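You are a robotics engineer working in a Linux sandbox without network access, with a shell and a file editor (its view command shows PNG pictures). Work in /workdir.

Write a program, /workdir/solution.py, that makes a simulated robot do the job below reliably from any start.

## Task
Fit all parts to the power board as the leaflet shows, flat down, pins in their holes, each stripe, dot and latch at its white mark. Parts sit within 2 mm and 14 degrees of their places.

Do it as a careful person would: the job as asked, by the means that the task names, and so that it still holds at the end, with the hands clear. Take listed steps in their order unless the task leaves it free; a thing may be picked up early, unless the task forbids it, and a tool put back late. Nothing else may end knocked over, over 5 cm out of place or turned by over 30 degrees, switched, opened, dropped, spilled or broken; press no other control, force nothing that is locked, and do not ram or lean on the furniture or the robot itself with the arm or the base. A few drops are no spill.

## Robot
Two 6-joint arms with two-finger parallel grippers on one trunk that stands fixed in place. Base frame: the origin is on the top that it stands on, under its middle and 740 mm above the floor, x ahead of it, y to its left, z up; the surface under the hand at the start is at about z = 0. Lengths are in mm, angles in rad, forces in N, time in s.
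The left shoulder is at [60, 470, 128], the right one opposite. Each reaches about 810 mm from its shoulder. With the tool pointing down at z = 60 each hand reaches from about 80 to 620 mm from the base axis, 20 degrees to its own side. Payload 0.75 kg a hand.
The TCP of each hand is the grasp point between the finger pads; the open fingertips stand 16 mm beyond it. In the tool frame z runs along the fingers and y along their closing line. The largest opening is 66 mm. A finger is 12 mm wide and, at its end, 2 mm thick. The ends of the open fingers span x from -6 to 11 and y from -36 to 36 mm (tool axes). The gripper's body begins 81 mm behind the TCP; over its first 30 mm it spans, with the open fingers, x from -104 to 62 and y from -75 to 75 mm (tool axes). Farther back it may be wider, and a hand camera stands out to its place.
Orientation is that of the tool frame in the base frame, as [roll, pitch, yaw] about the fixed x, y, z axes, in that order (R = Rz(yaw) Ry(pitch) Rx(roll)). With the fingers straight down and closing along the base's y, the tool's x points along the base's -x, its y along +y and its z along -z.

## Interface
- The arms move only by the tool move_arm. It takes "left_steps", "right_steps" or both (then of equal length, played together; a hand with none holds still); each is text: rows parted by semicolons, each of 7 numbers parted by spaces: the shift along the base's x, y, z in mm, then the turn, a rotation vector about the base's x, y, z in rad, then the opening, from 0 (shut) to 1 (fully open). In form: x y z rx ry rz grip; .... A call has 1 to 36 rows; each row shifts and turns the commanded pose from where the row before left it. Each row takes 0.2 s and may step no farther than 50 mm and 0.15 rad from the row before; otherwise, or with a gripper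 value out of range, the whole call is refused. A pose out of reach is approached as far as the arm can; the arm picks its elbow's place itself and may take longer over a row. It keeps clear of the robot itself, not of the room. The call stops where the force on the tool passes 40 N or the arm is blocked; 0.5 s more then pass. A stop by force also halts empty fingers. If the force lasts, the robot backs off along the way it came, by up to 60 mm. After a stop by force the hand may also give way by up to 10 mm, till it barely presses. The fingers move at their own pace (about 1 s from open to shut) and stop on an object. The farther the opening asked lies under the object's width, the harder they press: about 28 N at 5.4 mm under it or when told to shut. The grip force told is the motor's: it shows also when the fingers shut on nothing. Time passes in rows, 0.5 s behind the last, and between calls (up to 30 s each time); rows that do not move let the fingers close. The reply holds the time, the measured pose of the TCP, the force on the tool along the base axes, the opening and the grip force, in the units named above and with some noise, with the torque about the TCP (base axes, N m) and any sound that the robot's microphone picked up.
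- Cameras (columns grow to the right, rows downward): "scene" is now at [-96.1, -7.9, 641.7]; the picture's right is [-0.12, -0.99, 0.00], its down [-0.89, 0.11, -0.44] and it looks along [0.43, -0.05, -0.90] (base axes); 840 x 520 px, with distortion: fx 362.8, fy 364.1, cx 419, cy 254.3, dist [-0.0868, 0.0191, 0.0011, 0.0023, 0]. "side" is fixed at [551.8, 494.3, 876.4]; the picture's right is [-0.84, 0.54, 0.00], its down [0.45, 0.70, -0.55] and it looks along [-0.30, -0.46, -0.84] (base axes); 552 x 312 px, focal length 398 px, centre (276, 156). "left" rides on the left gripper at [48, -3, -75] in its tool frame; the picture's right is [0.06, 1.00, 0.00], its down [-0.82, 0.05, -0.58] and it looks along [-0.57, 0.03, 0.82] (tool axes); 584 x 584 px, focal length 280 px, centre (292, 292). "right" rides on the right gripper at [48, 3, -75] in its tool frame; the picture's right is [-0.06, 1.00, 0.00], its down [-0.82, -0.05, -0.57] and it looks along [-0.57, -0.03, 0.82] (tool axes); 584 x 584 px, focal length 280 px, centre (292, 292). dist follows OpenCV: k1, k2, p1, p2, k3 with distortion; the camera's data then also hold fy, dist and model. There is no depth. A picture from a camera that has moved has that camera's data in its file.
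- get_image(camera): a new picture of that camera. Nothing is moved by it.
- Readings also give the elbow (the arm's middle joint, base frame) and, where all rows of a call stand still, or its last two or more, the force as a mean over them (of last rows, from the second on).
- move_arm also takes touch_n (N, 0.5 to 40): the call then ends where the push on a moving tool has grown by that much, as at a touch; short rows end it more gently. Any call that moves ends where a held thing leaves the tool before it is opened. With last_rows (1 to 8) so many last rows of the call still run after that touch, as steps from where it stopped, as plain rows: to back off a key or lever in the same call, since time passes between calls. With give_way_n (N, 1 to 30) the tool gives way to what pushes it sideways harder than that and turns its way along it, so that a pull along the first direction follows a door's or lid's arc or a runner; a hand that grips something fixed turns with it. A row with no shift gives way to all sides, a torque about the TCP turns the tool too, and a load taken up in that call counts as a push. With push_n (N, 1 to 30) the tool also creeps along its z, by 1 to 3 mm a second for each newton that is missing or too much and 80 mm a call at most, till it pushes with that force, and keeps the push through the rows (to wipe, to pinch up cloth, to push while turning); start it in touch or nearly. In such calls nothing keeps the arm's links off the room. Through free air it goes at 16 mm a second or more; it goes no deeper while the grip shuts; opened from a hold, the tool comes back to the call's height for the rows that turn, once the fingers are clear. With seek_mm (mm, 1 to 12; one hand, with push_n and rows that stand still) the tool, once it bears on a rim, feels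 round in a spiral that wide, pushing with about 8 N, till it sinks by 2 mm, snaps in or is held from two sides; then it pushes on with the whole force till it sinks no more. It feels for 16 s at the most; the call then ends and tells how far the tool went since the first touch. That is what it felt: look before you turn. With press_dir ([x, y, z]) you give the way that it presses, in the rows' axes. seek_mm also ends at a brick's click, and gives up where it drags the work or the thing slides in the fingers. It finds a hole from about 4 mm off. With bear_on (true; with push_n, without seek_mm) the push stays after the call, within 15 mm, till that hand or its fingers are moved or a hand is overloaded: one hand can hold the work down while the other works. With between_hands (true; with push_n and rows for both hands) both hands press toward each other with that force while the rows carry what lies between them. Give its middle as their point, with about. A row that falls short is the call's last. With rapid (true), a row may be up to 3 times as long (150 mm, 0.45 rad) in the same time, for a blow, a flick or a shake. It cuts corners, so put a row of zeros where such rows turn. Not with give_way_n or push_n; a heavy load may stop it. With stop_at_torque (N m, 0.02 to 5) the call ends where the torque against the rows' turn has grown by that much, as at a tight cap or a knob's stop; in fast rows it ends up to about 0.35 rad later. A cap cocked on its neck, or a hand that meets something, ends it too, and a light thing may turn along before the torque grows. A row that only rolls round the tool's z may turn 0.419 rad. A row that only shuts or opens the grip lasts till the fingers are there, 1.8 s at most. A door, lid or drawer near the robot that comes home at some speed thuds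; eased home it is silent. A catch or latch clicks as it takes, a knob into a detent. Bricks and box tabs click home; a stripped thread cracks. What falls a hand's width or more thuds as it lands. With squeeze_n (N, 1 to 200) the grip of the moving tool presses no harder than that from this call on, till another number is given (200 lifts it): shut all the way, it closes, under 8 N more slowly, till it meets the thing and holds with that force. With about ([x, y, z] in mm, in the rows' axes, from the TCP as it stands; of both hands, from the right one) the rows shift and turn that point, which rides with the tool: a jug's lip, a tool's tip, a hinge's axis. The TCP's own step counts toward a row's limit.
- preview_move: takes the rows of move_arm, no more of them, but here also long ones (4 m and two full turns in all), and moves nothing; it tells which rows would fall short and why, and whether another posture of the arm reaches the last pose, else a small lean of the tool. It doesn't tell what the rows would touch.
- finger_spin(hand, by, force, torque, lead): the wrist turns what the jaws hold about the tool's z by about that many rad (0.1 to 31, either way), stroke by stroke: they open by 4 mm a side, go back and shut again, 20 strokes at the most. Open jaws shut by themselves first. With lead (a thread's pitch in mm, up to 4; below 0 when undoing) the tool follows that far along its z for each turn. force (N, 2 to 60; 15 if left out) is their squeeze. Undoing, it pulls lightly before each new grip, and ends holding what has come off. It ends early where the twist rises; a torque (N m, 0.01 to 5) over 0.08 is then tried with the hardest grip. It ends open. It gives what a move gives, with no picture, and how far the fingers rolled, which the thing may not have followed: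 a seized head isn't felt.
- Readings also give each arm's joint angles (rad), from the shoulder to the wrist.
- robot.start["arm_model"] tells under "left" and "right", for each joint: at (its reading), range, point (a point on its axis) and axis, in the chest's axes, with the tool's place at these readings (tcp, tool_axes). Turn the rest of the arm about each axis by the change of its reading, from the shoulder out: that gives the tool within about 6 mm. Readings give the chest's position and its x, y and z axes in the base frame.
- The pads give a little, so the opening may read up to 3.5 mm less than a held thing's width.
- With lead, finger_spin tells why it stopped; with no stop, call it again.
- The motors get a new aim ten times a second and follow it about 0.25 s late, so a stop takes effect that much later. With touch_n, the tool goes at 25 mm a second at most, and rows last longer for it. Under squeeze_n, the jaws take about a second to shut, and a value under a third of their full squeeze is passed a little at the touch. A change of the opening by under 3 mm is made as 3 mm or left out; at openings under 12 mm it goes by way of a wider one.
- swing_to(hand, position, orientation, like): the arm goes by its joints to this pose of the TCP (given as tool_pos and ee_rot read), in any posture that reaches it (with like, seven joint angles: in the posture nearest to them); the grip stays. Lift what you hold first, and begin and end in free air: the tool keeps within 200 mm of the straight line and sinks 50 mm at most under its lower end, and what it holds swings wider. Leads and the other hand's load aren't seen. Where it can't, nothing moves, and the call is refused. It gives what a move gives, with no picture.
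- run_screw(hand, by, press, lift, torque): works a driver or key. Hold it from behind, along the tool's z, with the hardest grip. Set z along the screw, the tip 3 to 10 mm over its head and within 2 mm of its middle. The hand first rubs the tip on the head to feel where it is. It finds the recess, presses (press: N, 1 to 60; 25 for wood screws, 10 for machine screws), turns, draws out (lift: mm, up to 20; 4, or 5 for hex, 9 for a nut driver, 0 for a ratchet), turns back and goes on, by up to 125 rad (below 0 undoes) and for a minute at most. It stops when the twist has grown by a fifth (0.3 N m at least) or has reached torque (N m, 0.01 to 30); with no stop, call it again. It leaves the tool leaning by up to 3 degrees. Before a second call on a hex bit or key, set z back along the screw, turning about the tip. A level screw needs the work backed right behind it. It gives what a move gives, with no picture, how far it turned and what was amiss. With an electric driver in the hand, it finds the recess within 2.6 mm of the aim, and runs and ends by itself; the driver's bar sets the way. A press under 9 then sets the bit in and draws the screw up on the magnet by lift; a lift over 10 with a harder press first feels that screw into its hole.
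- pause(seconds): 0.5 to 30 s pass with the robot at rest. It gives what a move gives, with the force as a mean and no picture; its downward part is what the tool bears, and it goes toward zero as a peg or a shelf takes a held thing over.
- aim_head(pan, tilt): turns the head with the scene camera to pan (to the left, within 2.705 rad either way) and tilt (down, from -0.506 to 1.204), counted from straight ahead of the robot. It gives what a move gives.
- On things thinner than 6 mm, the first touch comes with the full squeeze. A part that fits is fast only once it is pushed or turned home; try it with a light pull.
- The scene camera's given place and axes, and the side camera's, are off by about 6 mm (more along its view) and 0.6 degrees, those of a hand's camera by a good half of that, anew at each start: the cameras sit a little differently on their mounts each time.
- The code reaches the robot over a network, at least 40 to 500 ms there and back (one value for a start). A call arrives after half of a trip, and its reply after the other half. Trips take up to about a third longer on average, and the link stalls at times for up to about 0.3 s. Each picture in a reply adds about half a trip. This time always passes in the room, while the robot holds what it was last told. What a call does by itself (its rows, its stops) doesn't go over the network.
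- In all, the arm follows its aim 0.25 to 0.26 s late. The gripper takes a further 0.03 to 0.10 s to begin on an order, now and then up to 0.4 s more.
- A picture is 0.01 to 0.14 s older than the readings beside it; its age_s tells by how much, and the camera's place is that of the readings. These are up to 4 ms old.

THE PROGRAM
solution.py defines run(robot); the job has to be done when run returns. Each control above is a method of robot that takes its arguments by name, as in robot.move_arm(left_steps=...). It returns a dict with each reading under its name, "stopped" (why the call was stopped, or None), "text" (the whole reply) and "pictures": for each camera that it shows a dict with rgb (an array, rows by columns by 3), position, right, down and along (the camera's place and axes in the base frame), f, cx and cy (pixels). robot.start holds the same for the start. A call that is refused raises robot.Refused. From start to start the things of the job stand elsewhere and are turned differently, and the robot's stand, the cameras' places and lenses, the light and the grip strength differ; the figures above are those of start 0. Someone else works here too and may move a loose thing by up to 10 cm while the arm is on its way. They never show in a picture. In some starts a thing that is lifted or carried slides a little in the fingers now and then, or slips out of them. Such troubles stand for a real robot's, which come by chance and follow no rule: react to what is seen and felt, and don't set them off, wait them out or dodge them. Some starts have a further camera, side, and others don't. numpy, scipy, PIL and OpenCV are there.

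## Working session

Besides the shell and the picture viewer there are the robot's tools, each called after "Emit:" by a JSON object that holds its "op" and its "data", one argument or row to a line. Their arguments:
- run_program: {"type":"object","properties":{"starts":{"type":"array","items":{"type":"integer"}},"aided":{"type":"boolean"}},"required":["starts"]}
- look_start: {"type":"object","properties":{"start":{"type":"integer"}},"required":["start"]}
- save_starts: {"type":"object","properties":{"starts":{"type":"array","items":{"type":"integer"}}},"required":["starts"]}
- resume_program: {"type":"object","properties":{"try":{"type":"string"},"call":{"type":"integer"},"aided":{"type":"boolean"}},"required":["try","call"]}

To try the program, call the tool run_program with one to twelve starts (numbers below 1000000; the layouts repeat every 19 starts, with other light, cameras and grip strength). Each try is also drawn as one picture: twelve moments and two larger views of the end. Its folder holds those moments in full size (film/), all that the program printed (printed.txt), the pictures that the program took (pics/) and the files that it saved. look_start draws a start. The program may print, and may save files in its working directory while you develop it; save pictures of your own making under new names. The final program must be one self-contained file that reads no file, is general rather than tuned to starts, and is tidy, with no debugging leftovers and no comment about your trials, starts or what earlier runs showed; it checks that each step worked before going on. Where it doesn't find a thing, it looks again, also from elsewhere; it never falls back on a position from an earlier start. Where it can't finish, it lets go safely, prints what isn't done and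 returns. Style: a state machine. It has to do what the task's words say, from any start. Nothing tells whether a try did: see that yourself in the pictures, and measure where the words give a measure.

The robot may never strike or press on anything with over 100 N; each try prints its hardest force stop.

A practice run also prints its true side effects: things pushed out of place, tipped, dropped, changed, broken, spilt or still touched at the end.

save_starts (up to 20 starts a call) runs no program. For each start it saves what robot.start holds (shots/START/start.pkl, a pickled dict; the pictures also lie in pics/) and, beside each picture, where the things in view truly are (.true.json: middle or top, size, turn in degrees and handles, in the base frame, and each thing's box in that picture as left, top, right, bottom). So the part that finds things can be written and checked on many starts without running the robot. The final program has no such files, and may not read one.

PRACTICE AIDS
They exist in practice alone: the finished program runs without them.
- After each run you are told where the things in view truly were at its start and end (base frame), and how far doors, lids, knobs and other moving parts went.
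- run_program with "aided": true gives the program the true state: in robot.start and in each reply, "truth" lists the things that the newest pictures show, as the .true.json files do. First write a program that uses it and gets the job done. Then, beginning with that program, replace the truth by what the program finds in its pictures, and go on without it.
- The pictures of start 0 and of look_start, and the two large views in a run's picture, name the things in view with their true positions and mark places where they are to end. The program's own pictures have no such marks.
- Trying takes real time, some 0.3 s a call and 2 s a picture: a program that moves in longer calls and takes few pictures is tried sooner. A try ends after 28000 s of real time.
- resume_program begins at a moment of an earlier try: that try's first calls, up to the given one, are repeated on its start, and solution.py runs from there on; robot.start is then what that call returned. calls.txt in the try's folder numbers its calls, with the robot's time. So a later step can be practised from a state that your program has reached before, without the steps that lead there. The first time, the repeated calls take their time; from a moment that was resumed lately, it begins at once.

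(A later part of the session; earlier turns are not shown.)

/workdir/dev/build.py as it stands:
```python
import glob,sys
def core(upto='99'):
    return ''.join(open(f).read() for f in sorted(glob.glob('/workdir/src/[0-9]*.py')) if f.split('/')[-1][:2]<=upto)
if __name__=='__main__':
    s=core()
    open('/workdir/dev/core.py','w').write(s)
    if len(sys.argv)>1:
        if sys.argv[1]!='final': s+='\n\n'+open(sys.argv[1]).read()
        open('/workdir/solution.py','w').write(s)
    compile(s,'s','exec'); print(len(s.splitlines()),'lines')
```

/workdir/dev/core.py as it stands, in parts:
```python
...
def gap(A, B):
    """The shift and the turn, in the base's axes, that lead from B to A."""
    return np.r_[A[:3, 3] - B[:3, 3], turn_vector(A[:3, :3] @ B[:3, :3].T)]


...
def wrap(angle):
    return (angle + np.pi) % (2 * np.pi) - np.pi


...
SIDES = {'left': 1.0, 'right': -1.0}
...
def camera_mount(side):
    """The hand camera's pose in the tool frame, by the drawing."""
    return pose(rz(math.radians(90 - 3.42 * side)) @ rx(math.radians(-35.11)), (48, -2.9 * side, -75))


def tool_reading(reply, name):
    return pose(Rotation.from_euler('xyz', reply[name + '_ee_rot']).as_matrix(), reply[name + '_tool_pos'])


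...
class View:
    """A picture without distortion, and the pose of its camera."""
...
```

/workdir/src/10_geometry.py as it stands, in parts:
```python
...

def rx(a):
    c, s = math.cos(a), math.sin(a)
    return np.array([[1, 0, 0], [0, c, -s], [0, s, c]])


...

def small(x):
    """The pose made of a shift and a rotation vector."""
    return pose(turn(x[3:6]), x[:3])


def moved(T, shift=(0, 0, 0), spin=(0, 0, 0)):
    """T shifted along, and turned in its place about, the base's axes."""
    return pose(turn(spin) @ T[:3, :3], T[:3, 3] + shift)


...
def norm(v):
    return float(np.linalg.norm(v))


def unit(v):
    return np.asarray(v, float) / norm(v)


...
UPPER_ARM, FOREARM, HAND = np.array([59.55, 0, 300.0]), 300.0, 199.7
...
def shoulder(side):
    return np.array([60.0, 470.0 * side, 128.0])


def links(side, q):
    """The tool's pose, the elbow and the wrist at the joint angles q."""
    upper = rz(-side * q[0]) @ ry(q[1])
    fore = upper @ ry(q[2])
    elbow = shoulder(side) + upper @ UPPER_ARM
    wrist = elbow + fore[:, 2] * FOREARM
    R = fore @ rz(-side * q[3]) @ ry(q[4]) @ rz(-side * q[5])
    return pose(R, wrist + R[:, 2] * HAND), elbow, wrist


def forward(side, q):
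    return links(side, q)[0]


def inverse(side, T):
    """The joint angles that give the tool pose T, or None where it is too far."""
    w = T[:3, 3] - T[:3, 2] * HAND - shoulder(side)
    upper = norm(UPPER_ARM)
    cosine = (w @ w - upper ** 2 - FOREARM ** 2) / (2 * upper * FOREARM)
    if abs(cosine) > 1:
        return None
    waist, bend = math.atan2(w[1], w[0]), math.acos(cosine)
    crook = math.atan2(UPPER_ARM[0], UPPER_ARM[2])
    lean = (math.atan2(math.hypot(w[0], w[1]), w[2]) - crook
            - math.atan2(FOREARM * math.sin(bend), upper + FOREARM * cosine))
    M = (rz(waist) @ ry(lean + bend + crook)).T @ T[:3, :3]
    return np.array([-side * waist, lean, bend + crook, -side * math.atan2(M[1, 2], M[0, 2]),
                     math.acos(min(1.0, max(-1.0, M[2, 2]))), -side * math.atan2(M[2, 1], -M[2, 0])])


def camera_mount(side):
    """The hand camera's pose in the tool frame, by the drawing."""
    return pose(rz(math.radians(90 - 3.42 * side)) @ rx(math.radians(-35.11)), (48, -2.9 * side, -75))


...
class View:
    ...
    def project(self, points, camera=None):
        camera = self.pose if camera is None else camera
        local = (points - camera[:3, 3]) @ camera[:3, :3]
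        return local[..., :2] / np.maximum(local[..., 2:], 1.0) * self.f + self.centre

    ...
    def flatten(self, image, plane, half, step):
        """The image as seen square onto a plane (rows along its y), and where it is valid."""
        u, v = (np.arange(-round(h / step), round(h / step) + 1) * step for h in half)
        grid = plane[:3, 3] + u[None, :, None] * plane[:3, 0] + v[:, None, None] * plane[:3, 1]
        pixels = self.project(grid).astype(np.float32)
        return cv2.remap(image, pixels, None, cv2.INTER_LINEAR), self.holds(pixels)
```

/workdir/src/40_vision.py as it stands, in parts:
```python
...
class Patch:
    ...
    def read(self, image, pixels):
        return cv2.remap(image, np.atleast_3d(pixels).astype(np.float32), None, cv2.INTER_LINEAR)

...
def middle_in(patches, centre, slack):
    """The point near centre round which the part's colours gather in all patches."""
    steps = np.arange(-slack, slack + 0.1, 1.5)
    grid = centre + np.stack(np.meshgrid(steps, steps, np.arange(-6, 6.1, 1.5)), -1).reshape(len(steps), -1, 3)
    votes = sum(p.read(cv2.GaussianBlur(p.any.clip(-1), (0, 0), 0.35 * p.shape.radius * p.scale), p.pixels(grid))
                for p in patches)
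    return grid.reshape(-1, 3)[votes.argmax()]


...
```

View /workdir/tmp/a.png

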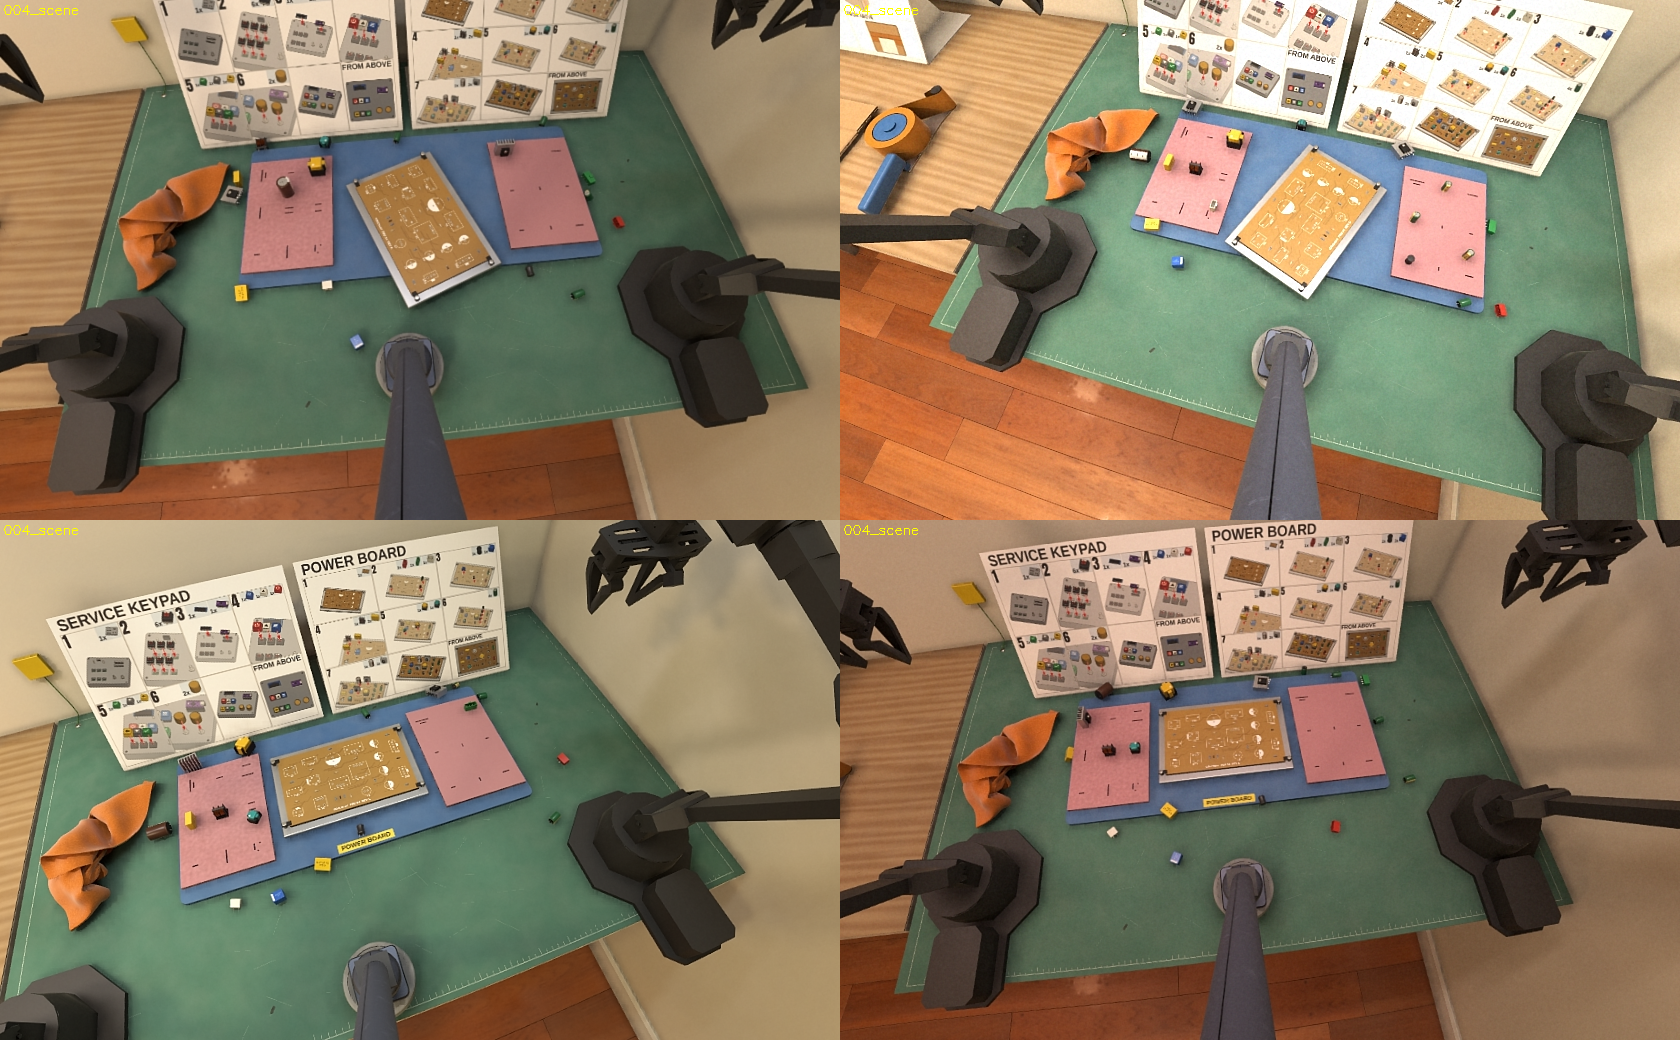

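```bash
cd /workdir; cat runs/009_start4/out.txt | cut -c1-150 | head -75
```

```text
[  0.   -11.19 -65.01   0.    76.2    0.  ]
fast [ 0.59  2.47 -2.86  4.69  1.48 -1.64] [-3.22 -1.13 11.56 -1.54 -5.75 -4.61] 5.2
fast [ 0.99  1.11 -2.26  4.18  1.49 -2.08] [-2.42  3.36  1.92 -1.23 -1.02 -4.31] 7.8
fast [ 1.08  2.99 -3.48 11.72  0.29 -1.81] [-2.6   2.6   7.36 -6.65 -0.25 -3.39] 10.3
fast [ 2.16  2.23 -3.19 11.39  0.66 -2.53] [-3.66  7.19 -1.38 -6.15  3.85 -5.27] 12.9
fast [ 1.47  2.5  -2.57  6.75  1.86 -2.26] [-4.31  2.03  5.23 -2.44 -0.69 -6.19] 15.6
slow [ 1.38  2.39 -3.61 11.97  3.06 -2.34] [-3.22  6.65  0.94 -4.52  3.93 -4.87] 19.9
slow [ 0.22  2.5  -3.5   6.7   2.51 -2.14] [-2.51  0.07 11.71 -1.87 -4.87 -4.35] 23.5
slow [ 0.81  1.58 -1.78  4.41  3.96 -1.02] [-3.4   2.42  1.9   0.67  1.57 -4.52] 27.1
slow [ 1.1   2.79 -2.21  7.29  2.78 -1.26] [-4.21  0.83  6.08 -2.    0.65 -5.17] 30.6
slow [ 0.52  1.93 -1.74  4.23  1.2  -1.72] [-2.48 -0.71  7.09 -1.49 -2.24 -3.97] 34.2
trans fast [ 0.3   2.47 -3.87  8.49  4.1  -1.35] [-2.7   2.4   9.02 -1.6  -2.12 -3.81] 36.7
trans fast [ 0.53  1.75 -2.8   5.64  2.36 -1.56] [-2.34  1.95  6.14 -1.37 -2.13 -3.69] 38.5
trans fast [ 0.46  1.95 -3.83  7.01  3.24 -1.5 ] [-2.44  3.05  7.78 -1.44 -3.25 -3.71] 40.2
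trans fast [-0.4   1.39 -3.07  7.73  4.11 -1.94] [-0.5   3.28  4.83 -1.13  0.58 -2.26] 42.0
trans fast [-0.19  1.19 -2.97  7.77  4.   -2.03] [-0.56  4.29  2.76 -1.24  1.6  -2.4 ] 43.7
trans slow [-0.83  1.68 -4.44 10.37  5.74 -1.97] [-0.07  4.64  7.16 -1.33 -0.02 -1.84] 46.5
trans slow [-0.49  1.45 -4.02  9.88  5.3  -1.92] [-0.32  5.36  4.53 -1.41  1.24 -2.01] 49.2
trans slow [-0.01  1.07 -2.77  8.56  4.15 -1.61] [-0.59  5.54 -0.02 -1.59  3.86 -1.97] 52.0
trans slow [-0.65  1.65 -4.45 10.97  6.08 -1.66] [-0.28  5.7   5.42 -1.4   1.35 -1.73] 54.7
trans slow [ 0.14  0.83 -3.6   9.37  4.84 -1.62] [-0.6   7.96 -1.32 -1.49  3.8  -1.99] 57.5
swing [ 1.52  1.99 -2.19 10.34  2.51 -1.78] [-3.19  6.07 -2.89 -4.    6.68 -4.38] 59.4
swing [ 1.25  2.14 -1.84  8.58 -0.64 -2.23] [-2.31  2.29  2.36 -5.56  1.97 -3.71] 61.4
swing [ 1.01  2.24 -2.08  7.3   0.   -2.24] [-2.53  1.03  5.29 -4.28 -0.37 -4.12] 63.3
swing [ 1.28  2.14 -1.89  7.46  0.37 -2.58] [-2.94  2.12  2.81 -4.08  1.36 -4.9 ] 65.2
x+0.4 [ 1.03  2.07 -3.58  9.21  2.32 -2.61] [-2.69  4.8   3.98 -3.5   0.07 -4.76] 68.1
x+0.4 [ 1.4   1.57 -2.54  7.9   1.45 -2.6 ] [-2.73  5.34 -0.45 -3.45  2.39 -4.8 ] 71.1
x+0.4 [ 1.58  1.39 -2.36  8.    1.72 -2.4 ] [-2.87  6.39 -2.87 -3.28  3.98 -4.78] 74.0
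x+0.4 [ 1.68  1.15 -3.06  7.54  1.66 -2.31] [-2.86  7.46 -2.33 -3.06  1.97 -4.71] 77.0
x+0.4 [ 2.36  0.9  -2.77  7.75  1.89 -1.75] [-3.69  9.88 -7.42 -3.    4.94 -4.99] 79.9
x+0.4 [ 1.93  1.38 -3.95 10.1   3.72 -1.68] [-3.59 10.4  -4.31 -2.87  4.29 -4.83] 82.9
y+0.4 [ 1.83  1.7  -4.4  11.64  4.96 -1.46] [-3.86 10.97 -3.73 -2.76  5.11 -4.9 ] 85.8
y+0.4 [ 1.73  1.9  -4.6  11.34  4.95 -1.05] [-3.99 10.05 -1.49 -2.59  3.55 -4.65] 88.8
y+0.4 [ 1.74  2.09 -5.46 12.57  6.24 -1.11] [-4.34 11.35 -0.79 -2.26  3.3  -5.1 ] 91.8
y+0.4 [ 1.43  2.84 -7.11 14.74  7.64 -1.32] [-4.67 11.34  4.84 -2.39  0.24 -5.61] 94.7
y+0.4 [ 2.24  2.9  -6.91 14.4   7.56 -1.72] [-6.09 12.61  2.   -2.28  1.5  -7.45] 97.7
y+0.4 [ 2.23  3.01 -7.21 14.38  7.6  -1.46] [-6.23 12.45  3.29 -2.24  0.38 -7.34] 100.6
reset [ 0.33  1.62 -7.12 13.86  7.72 -2.46] [-1.71 12.2   3.4  -1.77  0.17 -3.89] 104.2
rz+2 [-0.21  1.91 -7.94 15.11  8.19 -2.71] [-1.03 11.65  7.12 -2.11 -1.71 -3.4 ] 107.2
rz+2 [-0.17  1.48 -7.33 13.91 10.09  2.79] [-1.51 12.78  3.14  0.2   1.27  1.24] 110.1
rz+2 [-0.03  1.27 -6.41 12.94  9.48  4.18] [-1.53 12.27  0.87  0.28  2.9   2.61] 113.1
rz+2 [ 0.07  1.36 -6.61 12.71  9.56  4.33] [-1.86 12.21  1.65  0.47  2.03  2.39] 116.0
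rz+2 [ 0.05  1.09 -7.02 13.01  9.82  4.42] [-1.53 13.6   0.69  0.52  2.    2.81] 119.0
rz+2 [-0.05  1.24 -6.96 14.73 10.78 11.24] [-1.49 14.37 -0.82  0.37  4.7   9.69] 121.9
rx+2 [ 0.06  1.25 -6.65 14.85 10.6  11.23] [-1.6  14.4  -1.92  0.15  5.77  9.61] 124.9
rx+2 [ 0.11  0.88 -6.22 13.98  9.92 11.12] [-1.24 14.56 -3.65  0.1   6.23  9.86] 127.8
rx+2 [ 0.32  1.02 -5.41 14.53  9.83 11.14] [-1.58 14.38 -6.06 -0.3   9.22  9.6 ] 130.8
rx+2 [-0.32  1.63 -6.79 17.51 11.65 10.82] [-1.16 14.59 -1.74 -0.52  8.18  9.74] 133.8
rx+2 [-0.19  1.42 -5.97 17.26 11.28 10.86] [-1.06 14.73 -4.74 -0.67 10.62  9.9 ] 136.7
rx+2 [ 0.4   1.46 -4.31 21.36  6.19  9.56] [  0.53  15.22 -11.16  -7.24  16.99  11.12] 139.7
reset [ 0.31  0.88 -6.65 16.31  6.52  1.11] [ 0.12 15.23 -3.32 -4.13  5.18  1.86] 143.2
z-1 [ 0.12  1.27 -8.2  17.59  7.65  0.93] [-0.1  15.9   0.78 -3.95  2.1   1.45] 144.4
z-1 [-0.07  1.58 -9.55 19.28  8.84  0.57] [-0.15 16.99  3.51 -3.96  0.35  1.06] 145.6
z-1 [ 0.08  1.41 -9.83 18.42  8.27  0.57] [-0.2  17.21  4.05 -3.93 -1.45  1.  ] 146.7
z-1 [  0.04   1.78 -10.79  17.69   7.43   0.96] [-0.45 15.8   9.71 -4.2  -6.77  1.2 ] 147.9
z-1 [  0.13   1.78 -11.1   17.69   7.57   1.02] [-0.65 16.26  9.96 -4.09 -7.41  1.05] 149.0
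z-1 [  0.14   1.58 -12.19  16.5    7.38   0.8 ] [ -0.65  16.84  12.66  -3.55 -11.78   0.75] 150.2
z-1 [  0.2    1.45 -12.76  16.     6.59   1.07] [ -0.46  17.1   14.13  -3.91 -14.36   1.28] 151.3
z-1 [  0.23   1.46 -13.84  14.71   6.15   1.07] [ -0.67  16.92  18.09  -3.53 -19.46   1.01] 152.5
z-1 r [  0.37   1.19 -14.42  13.89   5.61   1.07] [ -0.61  17.71  18.69  -3.49 -21.82   1.08] 153.6
z-1 r [  0.37   1.3  -14.73  13.93   5.72   1.1 ] [ -0.75  17.66  19.81  -3.43 -22.8    0.96] 154.8
z-1 r [  0.21   1.7  -16.46  14.96   6.5    1.53] [ -0.96  18.33  24.57  -3.39 -26.92   1.19] 155.9
z-1 r [  0.12   1.74 -16.95  14.25   6.29   1.41] [ -0.97  17.85  27.05  -3.15 -29.64   1.02] 157.1
z-1 r [  0.05   1.71 -18.13  13.88   5.87   1.4 ] [ -0.77  18.27  30.35  -3.28 -33.89   1.25] 158.2
```

```bash
cd /workdir; cp -r src tmp/src_ctx2; python3 - <<'E'
import re
s=open('src/10_geometry.py').read()
a=s.index('def rx(a):'); b=s.index('def small(x):')
s=s[:a]+'''def about(axis, angle):
    """The turn about the x, y or z axis; like most functions here, it takes arrays as well."""
    R, i, j = np.zeros(np.shape(angle) + (3, 3)), (axis + 1) % 3, (axis + 2) % 3
    R[..., axis, axis] = 1
    R[..., i, i] = R[..., j, j] = np.cos(angle)
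    R[..., j, i] = np.sin(angle)
    R[..., i, j] = -R[..., j, i]
    return R


rx, ry, rz = (functools.partial(about, axis) for axis in range(3))


def turn(vector):
    return cv2.Rodrigues(np.asarray(vector, float))[0]


def turn_vector(R):
    return Rotation.from_matrix(R).as_rotvec()


def turn_onto(a, b):
    """The least turn that takes the direction a to the direction b."""
    return Rotation.align_vectors(b, a)[0].as_matrix()


def pose(R=np.eye(3), p=(0, 0, 0)):
    T = np.zeros(np.broadcast_shapes(np.shape(R)[:-2], np.shape(p)[:-1]) + (4, 4))
    T[..., :3, :3], T[..., :3, 3], T[..., 3, 3] = R, p, 1
    return T


def inv(T):
    return np.linalg.inv(T)


def carry(T, points):
    shift = T[..., None, :3, 3] if np.ndim(points) > 1 else T[..., :3, 3]
    return np.asarray(points, float) @ np.swapaxes(T[..., :3, :3], -1, -2) + shift


def grid(*values):
    """All combinations of these values, one flat array for each."""
    return [axis.ravel() for axis in np.meshgrid(*values, indexing='ij')]


'''+s[b:]
s=s.replace("return pose(turn(spin) @ T[:3, :3], T[:3, 3] + shift)","return pose(turn(spin) @ T[..., :3, :3], T[..., :3, 3] + shift)")
s=s.replace('''def unit(v):
    return np.asarray(v, float) / norm(v)
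''','''def lengths(vectors):
    return np.linalg.norm(vectors, axis=-1)


def unit(v):
    return np.asarray(v, float) / lengths(v)[..., None]
''')
a=s.index('def links(side, q):'); b=s.index('def camera_mount')
s=s[:a]+'''def links(side, q):
    """The tool's pose, the elbow and the wrist at the joint angles q."""
    upper = rz(-side * q[..., 0]) @ ry(q[..., 1])
    fore = upper @ ry(q[..., 2])
    elbow = shoulder(side) + upper @ UPPER_ARM
    wrist = elbow + fore[..., 2] * FOREARM
    R = fore @ rz(-side * q[..., 3]) @ ry(q[..., 4]) @ rz(-side * q[..., 5])
    return pose(R, wrist + R[..., 2] * HAND), elbow, wrist


def forward(side, q):
    return links(side, q)[0]


def inverse(side, T):
    """The joint angles that give the tool pose T; they hold a NaN where it is too far."""
    w = T[..., :3, 3] - T[..., :3, 2] * HAND - shoulder(side)
    upper, crook = norm(UPPER_ARM), math.atan2(UPPER_ARM[0], UPPER_ARM[2])
    cosine = (lengths(w) ** 2 - upper ** 2 - FOREARM ** 2) / (2 * upper * FOREARM)
    waist, bend = np.arctan2(w[..., 1], w[..., 0]), np.arccos(np.where(abs(cosine) > 1, np.nan, cosine))
    lean = (np.arctan2(lengths(w[..., :2]), w[..., 2]) - crook
            - np.arctan2(FOREARM * np.sin(bend), upper + FOREARM * cosine))
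    M = ry(-lean - bend - crook) @ rz(-waist) @ T[..., :3, :3]
    return np.stack([-side * waist, lean, bend + crook, -side * np.arctan2(M[..., 1, 2], M[..., 0, 2]),
                     np.arccos(M[..., 2, 2].clip(-1, 1)), -side * np.arctan2(M[..., 2, 1], -M[..., 2, 0])], -1)


'''+s[b:]
s=s.replace('''        grid = plane[:3, 3] + u[None, :, None] * plane[:3, 0] + v[:, None, None] * plane[:3, 1]
        pixels = self.project(grid).astype(np.float32)''','''        points = plane[:3, 3] + u[None, :, None] * plane[:3, 0] + v[:, None, None] * plane[:3, 1]
        pixels = self.project(points).astype(np.float32)''')
open('src/10_geometry.py','w').write(s)
s=open('src/40_vision.py').read()
s=s.replace('''    grid = centre + np.stack(np.meshgrid(steps, steps, np.arange(-6, 6.1, 1.5)), -1).reshape(len(steps), -1, 3)
    votes = sum(p.read(cv2.GaussianBlur(p.any.clip(-1), (0, 0), 0.35 * p.shape.radius * p.scale), p.pixels(grid))
                for p in patches)
    return grid.reshape(-1, 3)[votes.argmax()]''','''    points = centre + np.transpose(grid(steps, steps, np.arange(-6, 6.1, 1.5)))
    votes = sum(p.read(cv2.GaussianBlur(p.any.clip(-1), (0, 0), 0.35 * p.shape.radius * p.scale),
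                       p.pixels(points).reshape(len(steps), -1, 2)) for p in patches)
    return points[votes.argmax()]''')
open('src/40_vision.py','w').write(s)
E
cat tmp/keep2.py | head -60; cat runs/005_start0/printed.txt | head -30; cat runs/006_start0/printed.txt | head -40
```

```text
from drv import *
good,edge=pickle.load(open('../tmp/keep.pkl','rb')); G=np.array(good);E=np.array(edge); h='left'
for a in np.arange(-0.6,1.1,0.15):
    m=(E[:,1]>a)&(E[:,1]<a+.15)&(E[:,0]>1.28); g=(G[:,1]>a)&(G[:,1]<a+.15)
    print(round(a,2),np.percentile(E[m,0],[0,50,100]) if m.any() else None,G[g,0].max() if g.any() else None)
def db(q):
    T=fk(h,q);Ti=inv(T)
    z=np.linspace(0,600,121); pole=np.c_[0*z,0*z,z,z*0+1]@Ti.T
    lo=np.array([-104,-75,-111]);hi=np.array([62,75,-81])
    return np.linalg.norm(np.maximum(np.maximum(lo-pole[:,:3],pole[:,:3]-hi),0),axis=1).min()
for q in E[E[:,0]<1.32]: print(q.round(2),fk(h,q)[:3,3].round(),db(q).round())
print('good near')
for q in sorted(G,key=db)[:6]: print(q.round(2),fk(h,q)[:3,3].round(),db(q).round())
for q in sorted(G,key=lambda q:np.hypot(*(fk(h,q)[:2,3]-[60,470])))[:6]: print(q.round(2),fk(h,q)[:3,3].round())
print(G.min(0),G.max(0))
```

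```bash
cd /workdir/dev; export PYTHONPATH=.:$PYTHONPATH; python3 build.py; cat > ../tmp/m1.py <<'E'
from data import *
for s in (0,1,8,17):
    L=pickle.load(open(f'/workdir/runs/007_start{s}/log.pkl','rb'))
    for h in SIDES:
        X=[];Y=[]
        for e in L:
            if e[0]=='pic' and e[1]==h:
                v=View(e[2]); T=tool_reading(e[3],h); M=inv(T)@v.told@inv(camera_mount(SIDES[h])); X.append(gap(M,np.eye(4)))
                q=inverse(SIDES[h],v.told@inv(camera_mount(SIDES[h]))); Y.append(np.r_[wrap(q-inverse(SIDES[h],T)),wrap(q-np.delete(e[3][h+'_joint angles'],2))])
        X=np.array(X)*[1,1,1,1e3,1e3,1e3]; Y=np.array(Y)*1e3
        print(s,h,len(X),X.mean(0),X.std(0)); print('      ',Y.mean(0),Y.std(0))
print(e[2].keys() if e[0]=='pic' else '')
E
python3 ../tmp/m1.py
```

```text
1066 lines
0 left 51 [-0.1  -0.06  0.26 -0.08  0.51 -2.03] [0.59 0.58 0.55 1.1  1.29 1.55]
       [ 0.63  3.14 -3.86  0.24  1.51  2.41  0.66  3.04 -3.78  0.28  1.21  2.98] [0.83 1.77 3.79 1.22 3.11 2.21 0.85 1.83 3.75 1.51 3.02 2.1 ]
0 right 52 [-0.05 -0.    1.06  0.05  0.38 -1.61] [0.48 0.47 0.64 1.62 2.28 1.97]
       [-1.8   0.87  3.47 -0.1  -4.41 -2.45 -1.78  0.96  3.15  0.84 -4.11 -2.86] [1.43 2.63 5.22 8.09 2.26 7.67 1.45 2.46 4.6  4.8  2.32 4.72]
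1 left 46 [ 0.02 -0.05  0.32  0.2   0.18 -0.41] [0.59 0.55 0.58 1.39 2.2  1.33]
       [ 1.04 -0.96  2.84  0.39 -1.85  1.3   0.93 -1.02  2.75  0.45 -1.89  2.07] [0.89 1.76 2.86 2.22 2.77 1.7  0.94 1.71 2.79 2.1  2.62 1.76]
1 right 40 [ 0.1  -0.09  1.29 -0.05  0.28 -0.04] [0.5  0.42 0.58 1.34 1.67 2.54]
       [ 0.17  0.55  3.85  0.27 -4.6   0.19  0.21  0.41  3.84  0.31 -4.38  0.67] [1.19 1.54 2.38 1.58 2.8  2.53 1.13 1.65 2.34 1.55 2.44 2.82]
8 left 44 [-0.02  0.03  0.   -0.11  0.11 -2.54] [0.75 0.65 0.49 1.12 1.26 2.15]
       [ 1.75  1.4  -2.28  0.3   0.61  4.33  1.8   1.33 -2.53  0.19  0.65  5.03] [1.03 2.06 3.52 1.67 2.68 2.56 1.17 1.98 3.44 1.94 2.57 2.58]
8 right 40 [ 0.14 -0.02  1.27 -0.05  0.1  -1.67] [0.59 0.54 0.51 1.4  1.33 1.42]
       [-1.45   nan   nan   nan   nan   nan -1.2  -1.43  8.08  0.86 -6.99 -2.72] [ 1.32   nan   nan   nan   nan   nan  1.38  7.55 14.04  1.78  7.31  2.09]
17 left 46 [-0.    0.2   0.37  0.22  0.15 -2.44] [0.77 0.76 0.47 1.54 2.07 1.16]
       [-2.53  1.57 -0.76  0.58 -2.08 -0.18 -2.4   1.74 -0.85  0.34 -2.12  0.9 ] [1.3  1.8  2.15 1.74 1.85 1.54 1.18 1.79 2.36 1.61 1.92 1.48]
17 right 40 [ 0.05 -0.11  1.16  0.27  0.66 -2.46] [0.57 0.5  0.75 1.6  2.46 1.37]
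       [-0.5   2.94  0.32 -1.33 -2.54 -2.74 -0.5   3.12  0.33 -1.26 -2.52 -1.71] [1.01 1.72 3.77 1.41 3.71 1.83 1.15 1.82 3.52 1.2  3.57 1.57]
```

```bash
cd /workdir/dev; export PYTHONPATH=.:$PYTHONPATH; cat > ../tmp/m2.py <<'E'
from data import *
for h in SIDES:
    X=[];Y=[]
    for s in range(19):
        st=pickle.load(open(f'/workdir/shots/{s}/start.pkl','rb'))
        v=View(st['pictures'][h]); T=tool_reading(st,h); M=inv(T)@v.told@inv(camera_mount(SIDES[h])); X.append(gap(M,np.eye(4)))
        Y.append(gap(T,forward(SIDES[h],np.delete(st[h+'_joint angles'],2))))
    X=np.array(X)*[1,1,1,1e3,1e3,1e3]; Y=np.array(Y)*[1,1,1,1e3,1e3,1e3]; print(h,X.mean(0),X.std(0),Y.mean(0),Y.std(0))
print(st['arm_model']['right']); print(st['pictures']['right'].keys(), st.keys())
for s in (0,1,8,17):
    L=pickle.load(open(f'/workdir/runs/007_start{s}/log.pkl','rb'))
    for h in SIDES:
        A=[];b=[]
        for e in L:
            if e[0]=='pic' and e[1]==h:
                v=View(e[2]); T=tool_reading(e[3],h); d=gap(v.told@inv(camera_mount(SIDES[h])),T)[:3]
                A.append(np.c_[np.eye(3),T[:3,:3]]); b.append(d)
        x=np.linalg.lstsq(np.vstack(A),np.concatenate(b),rcond=None); print(s,h,x[0],np.sqrt(x[1]/len(b)/3))
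E
python3 ../tmp/m2.py
```

```text
left [-0.01 -0.04 -0.19  0.27 -0.04 -0.38] [0.68 0.51 0.59 0.61 0.83 1.35] [ 0.06  0.1   0.01  0.15 -0.42  1.32] [0.24 0.24 0.26 1.   0.78 0.94]
right [-0.05 -0.14  0.73  0.47 -0.08 -0.57] [0.4  0.42 0.47 0.73 1.02 1.43] [ 0.09  0.07 -0.05  0.17 -0.52 -1.31] [0.32 0.17 0.32 0.97 1.09 0.85]
{'at': [0.92991, 0.41888, 0.0, 1.00514, 0.00052, 1.72788, 0.92764], 'range': [[-3.05433, 3.05433], [-1.81514, 1.22173], [0.0, 0.0], [0.03491, 3.10669], [-3.05433, 3.05433], [-1.8326, 2.19911], [-3.05433, 3.05433]], 'point': [[60.0, -470.0, -48.0], [60.0, -470.0, 0.0], [60.0, -470.0, 0.0], [165.5, -328.6, 249.9], [283.8, -170.0, 279.1], [342.9, -90.7, 293.7], [342.2, -91.5, 189.0]], 'axis': [[0.0, 0.0, 1.0], [-0.8016, 0.5979, 0.0], [0.0, 0.0, 0.0], [-0.8016, 0.5979, 0.0], [0.5915, 0.7929, 0.1462], [-0.8016, 0.5979, 0.0006], [-0.0067, -0.008, -0.9999]], 'slides': [False, False, False, False, False, False, False], 'tcp': [341.7, -92.3, 94.0], 'tool_axes': [[-1.0, -0.0016, 0.0059], [-0.0016, 1.0, -0.0079], [-0.0059, -0.008, -1.0]]}
dict_keys(['position', 'right', 'down', 'along', 'f', 'cx', 'cy', 'age_s', 'rgb']) dict_keys(['stopped', 'text', 'time_s', 'left_tool_pos', 'left_ee_rot', 'left_wrist_force', 'left_torque', 'left_opening', 'left_grip_force', 'left_joint angles', 'left_elbow', 'right_tool_pos', 'right_ee_rot', 'right_wrist_force', 'right_torque', 'right_opening', 'right_grip_force', 'right_joint angles', 'right_elbow', 'chest position', 'chest axes', 'head pan, tilt', 'pictures', 'arm_model'])
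0 left [ 0.21 -0.61  0.53  0.03  0.03  0.73] [0.42]
0 right [ 0.13 -0.42 -0.5   0.02 -0.03  0.61] [0.45]
1 left [-0.67 -0.    0.76  0.03  0.02  1.08] [0.43]
1 right [-0.4   0.   -0.56  0.07 -0.1   0.75] [0.44]
8 left [-0.33 -0.79  0.4   0.08  0.1   0.37] [0.4]
8 right [-0.13 -0.59 -0.7   0.01 -0.01  0.6 ] [0.41]
17 left [1.   0.08 0.57 0.03 0.12 0.94] [0.36]
17 right [ 0.56 -0.03 -0.36  0.04 -0.03  0.84] [0.51]
```

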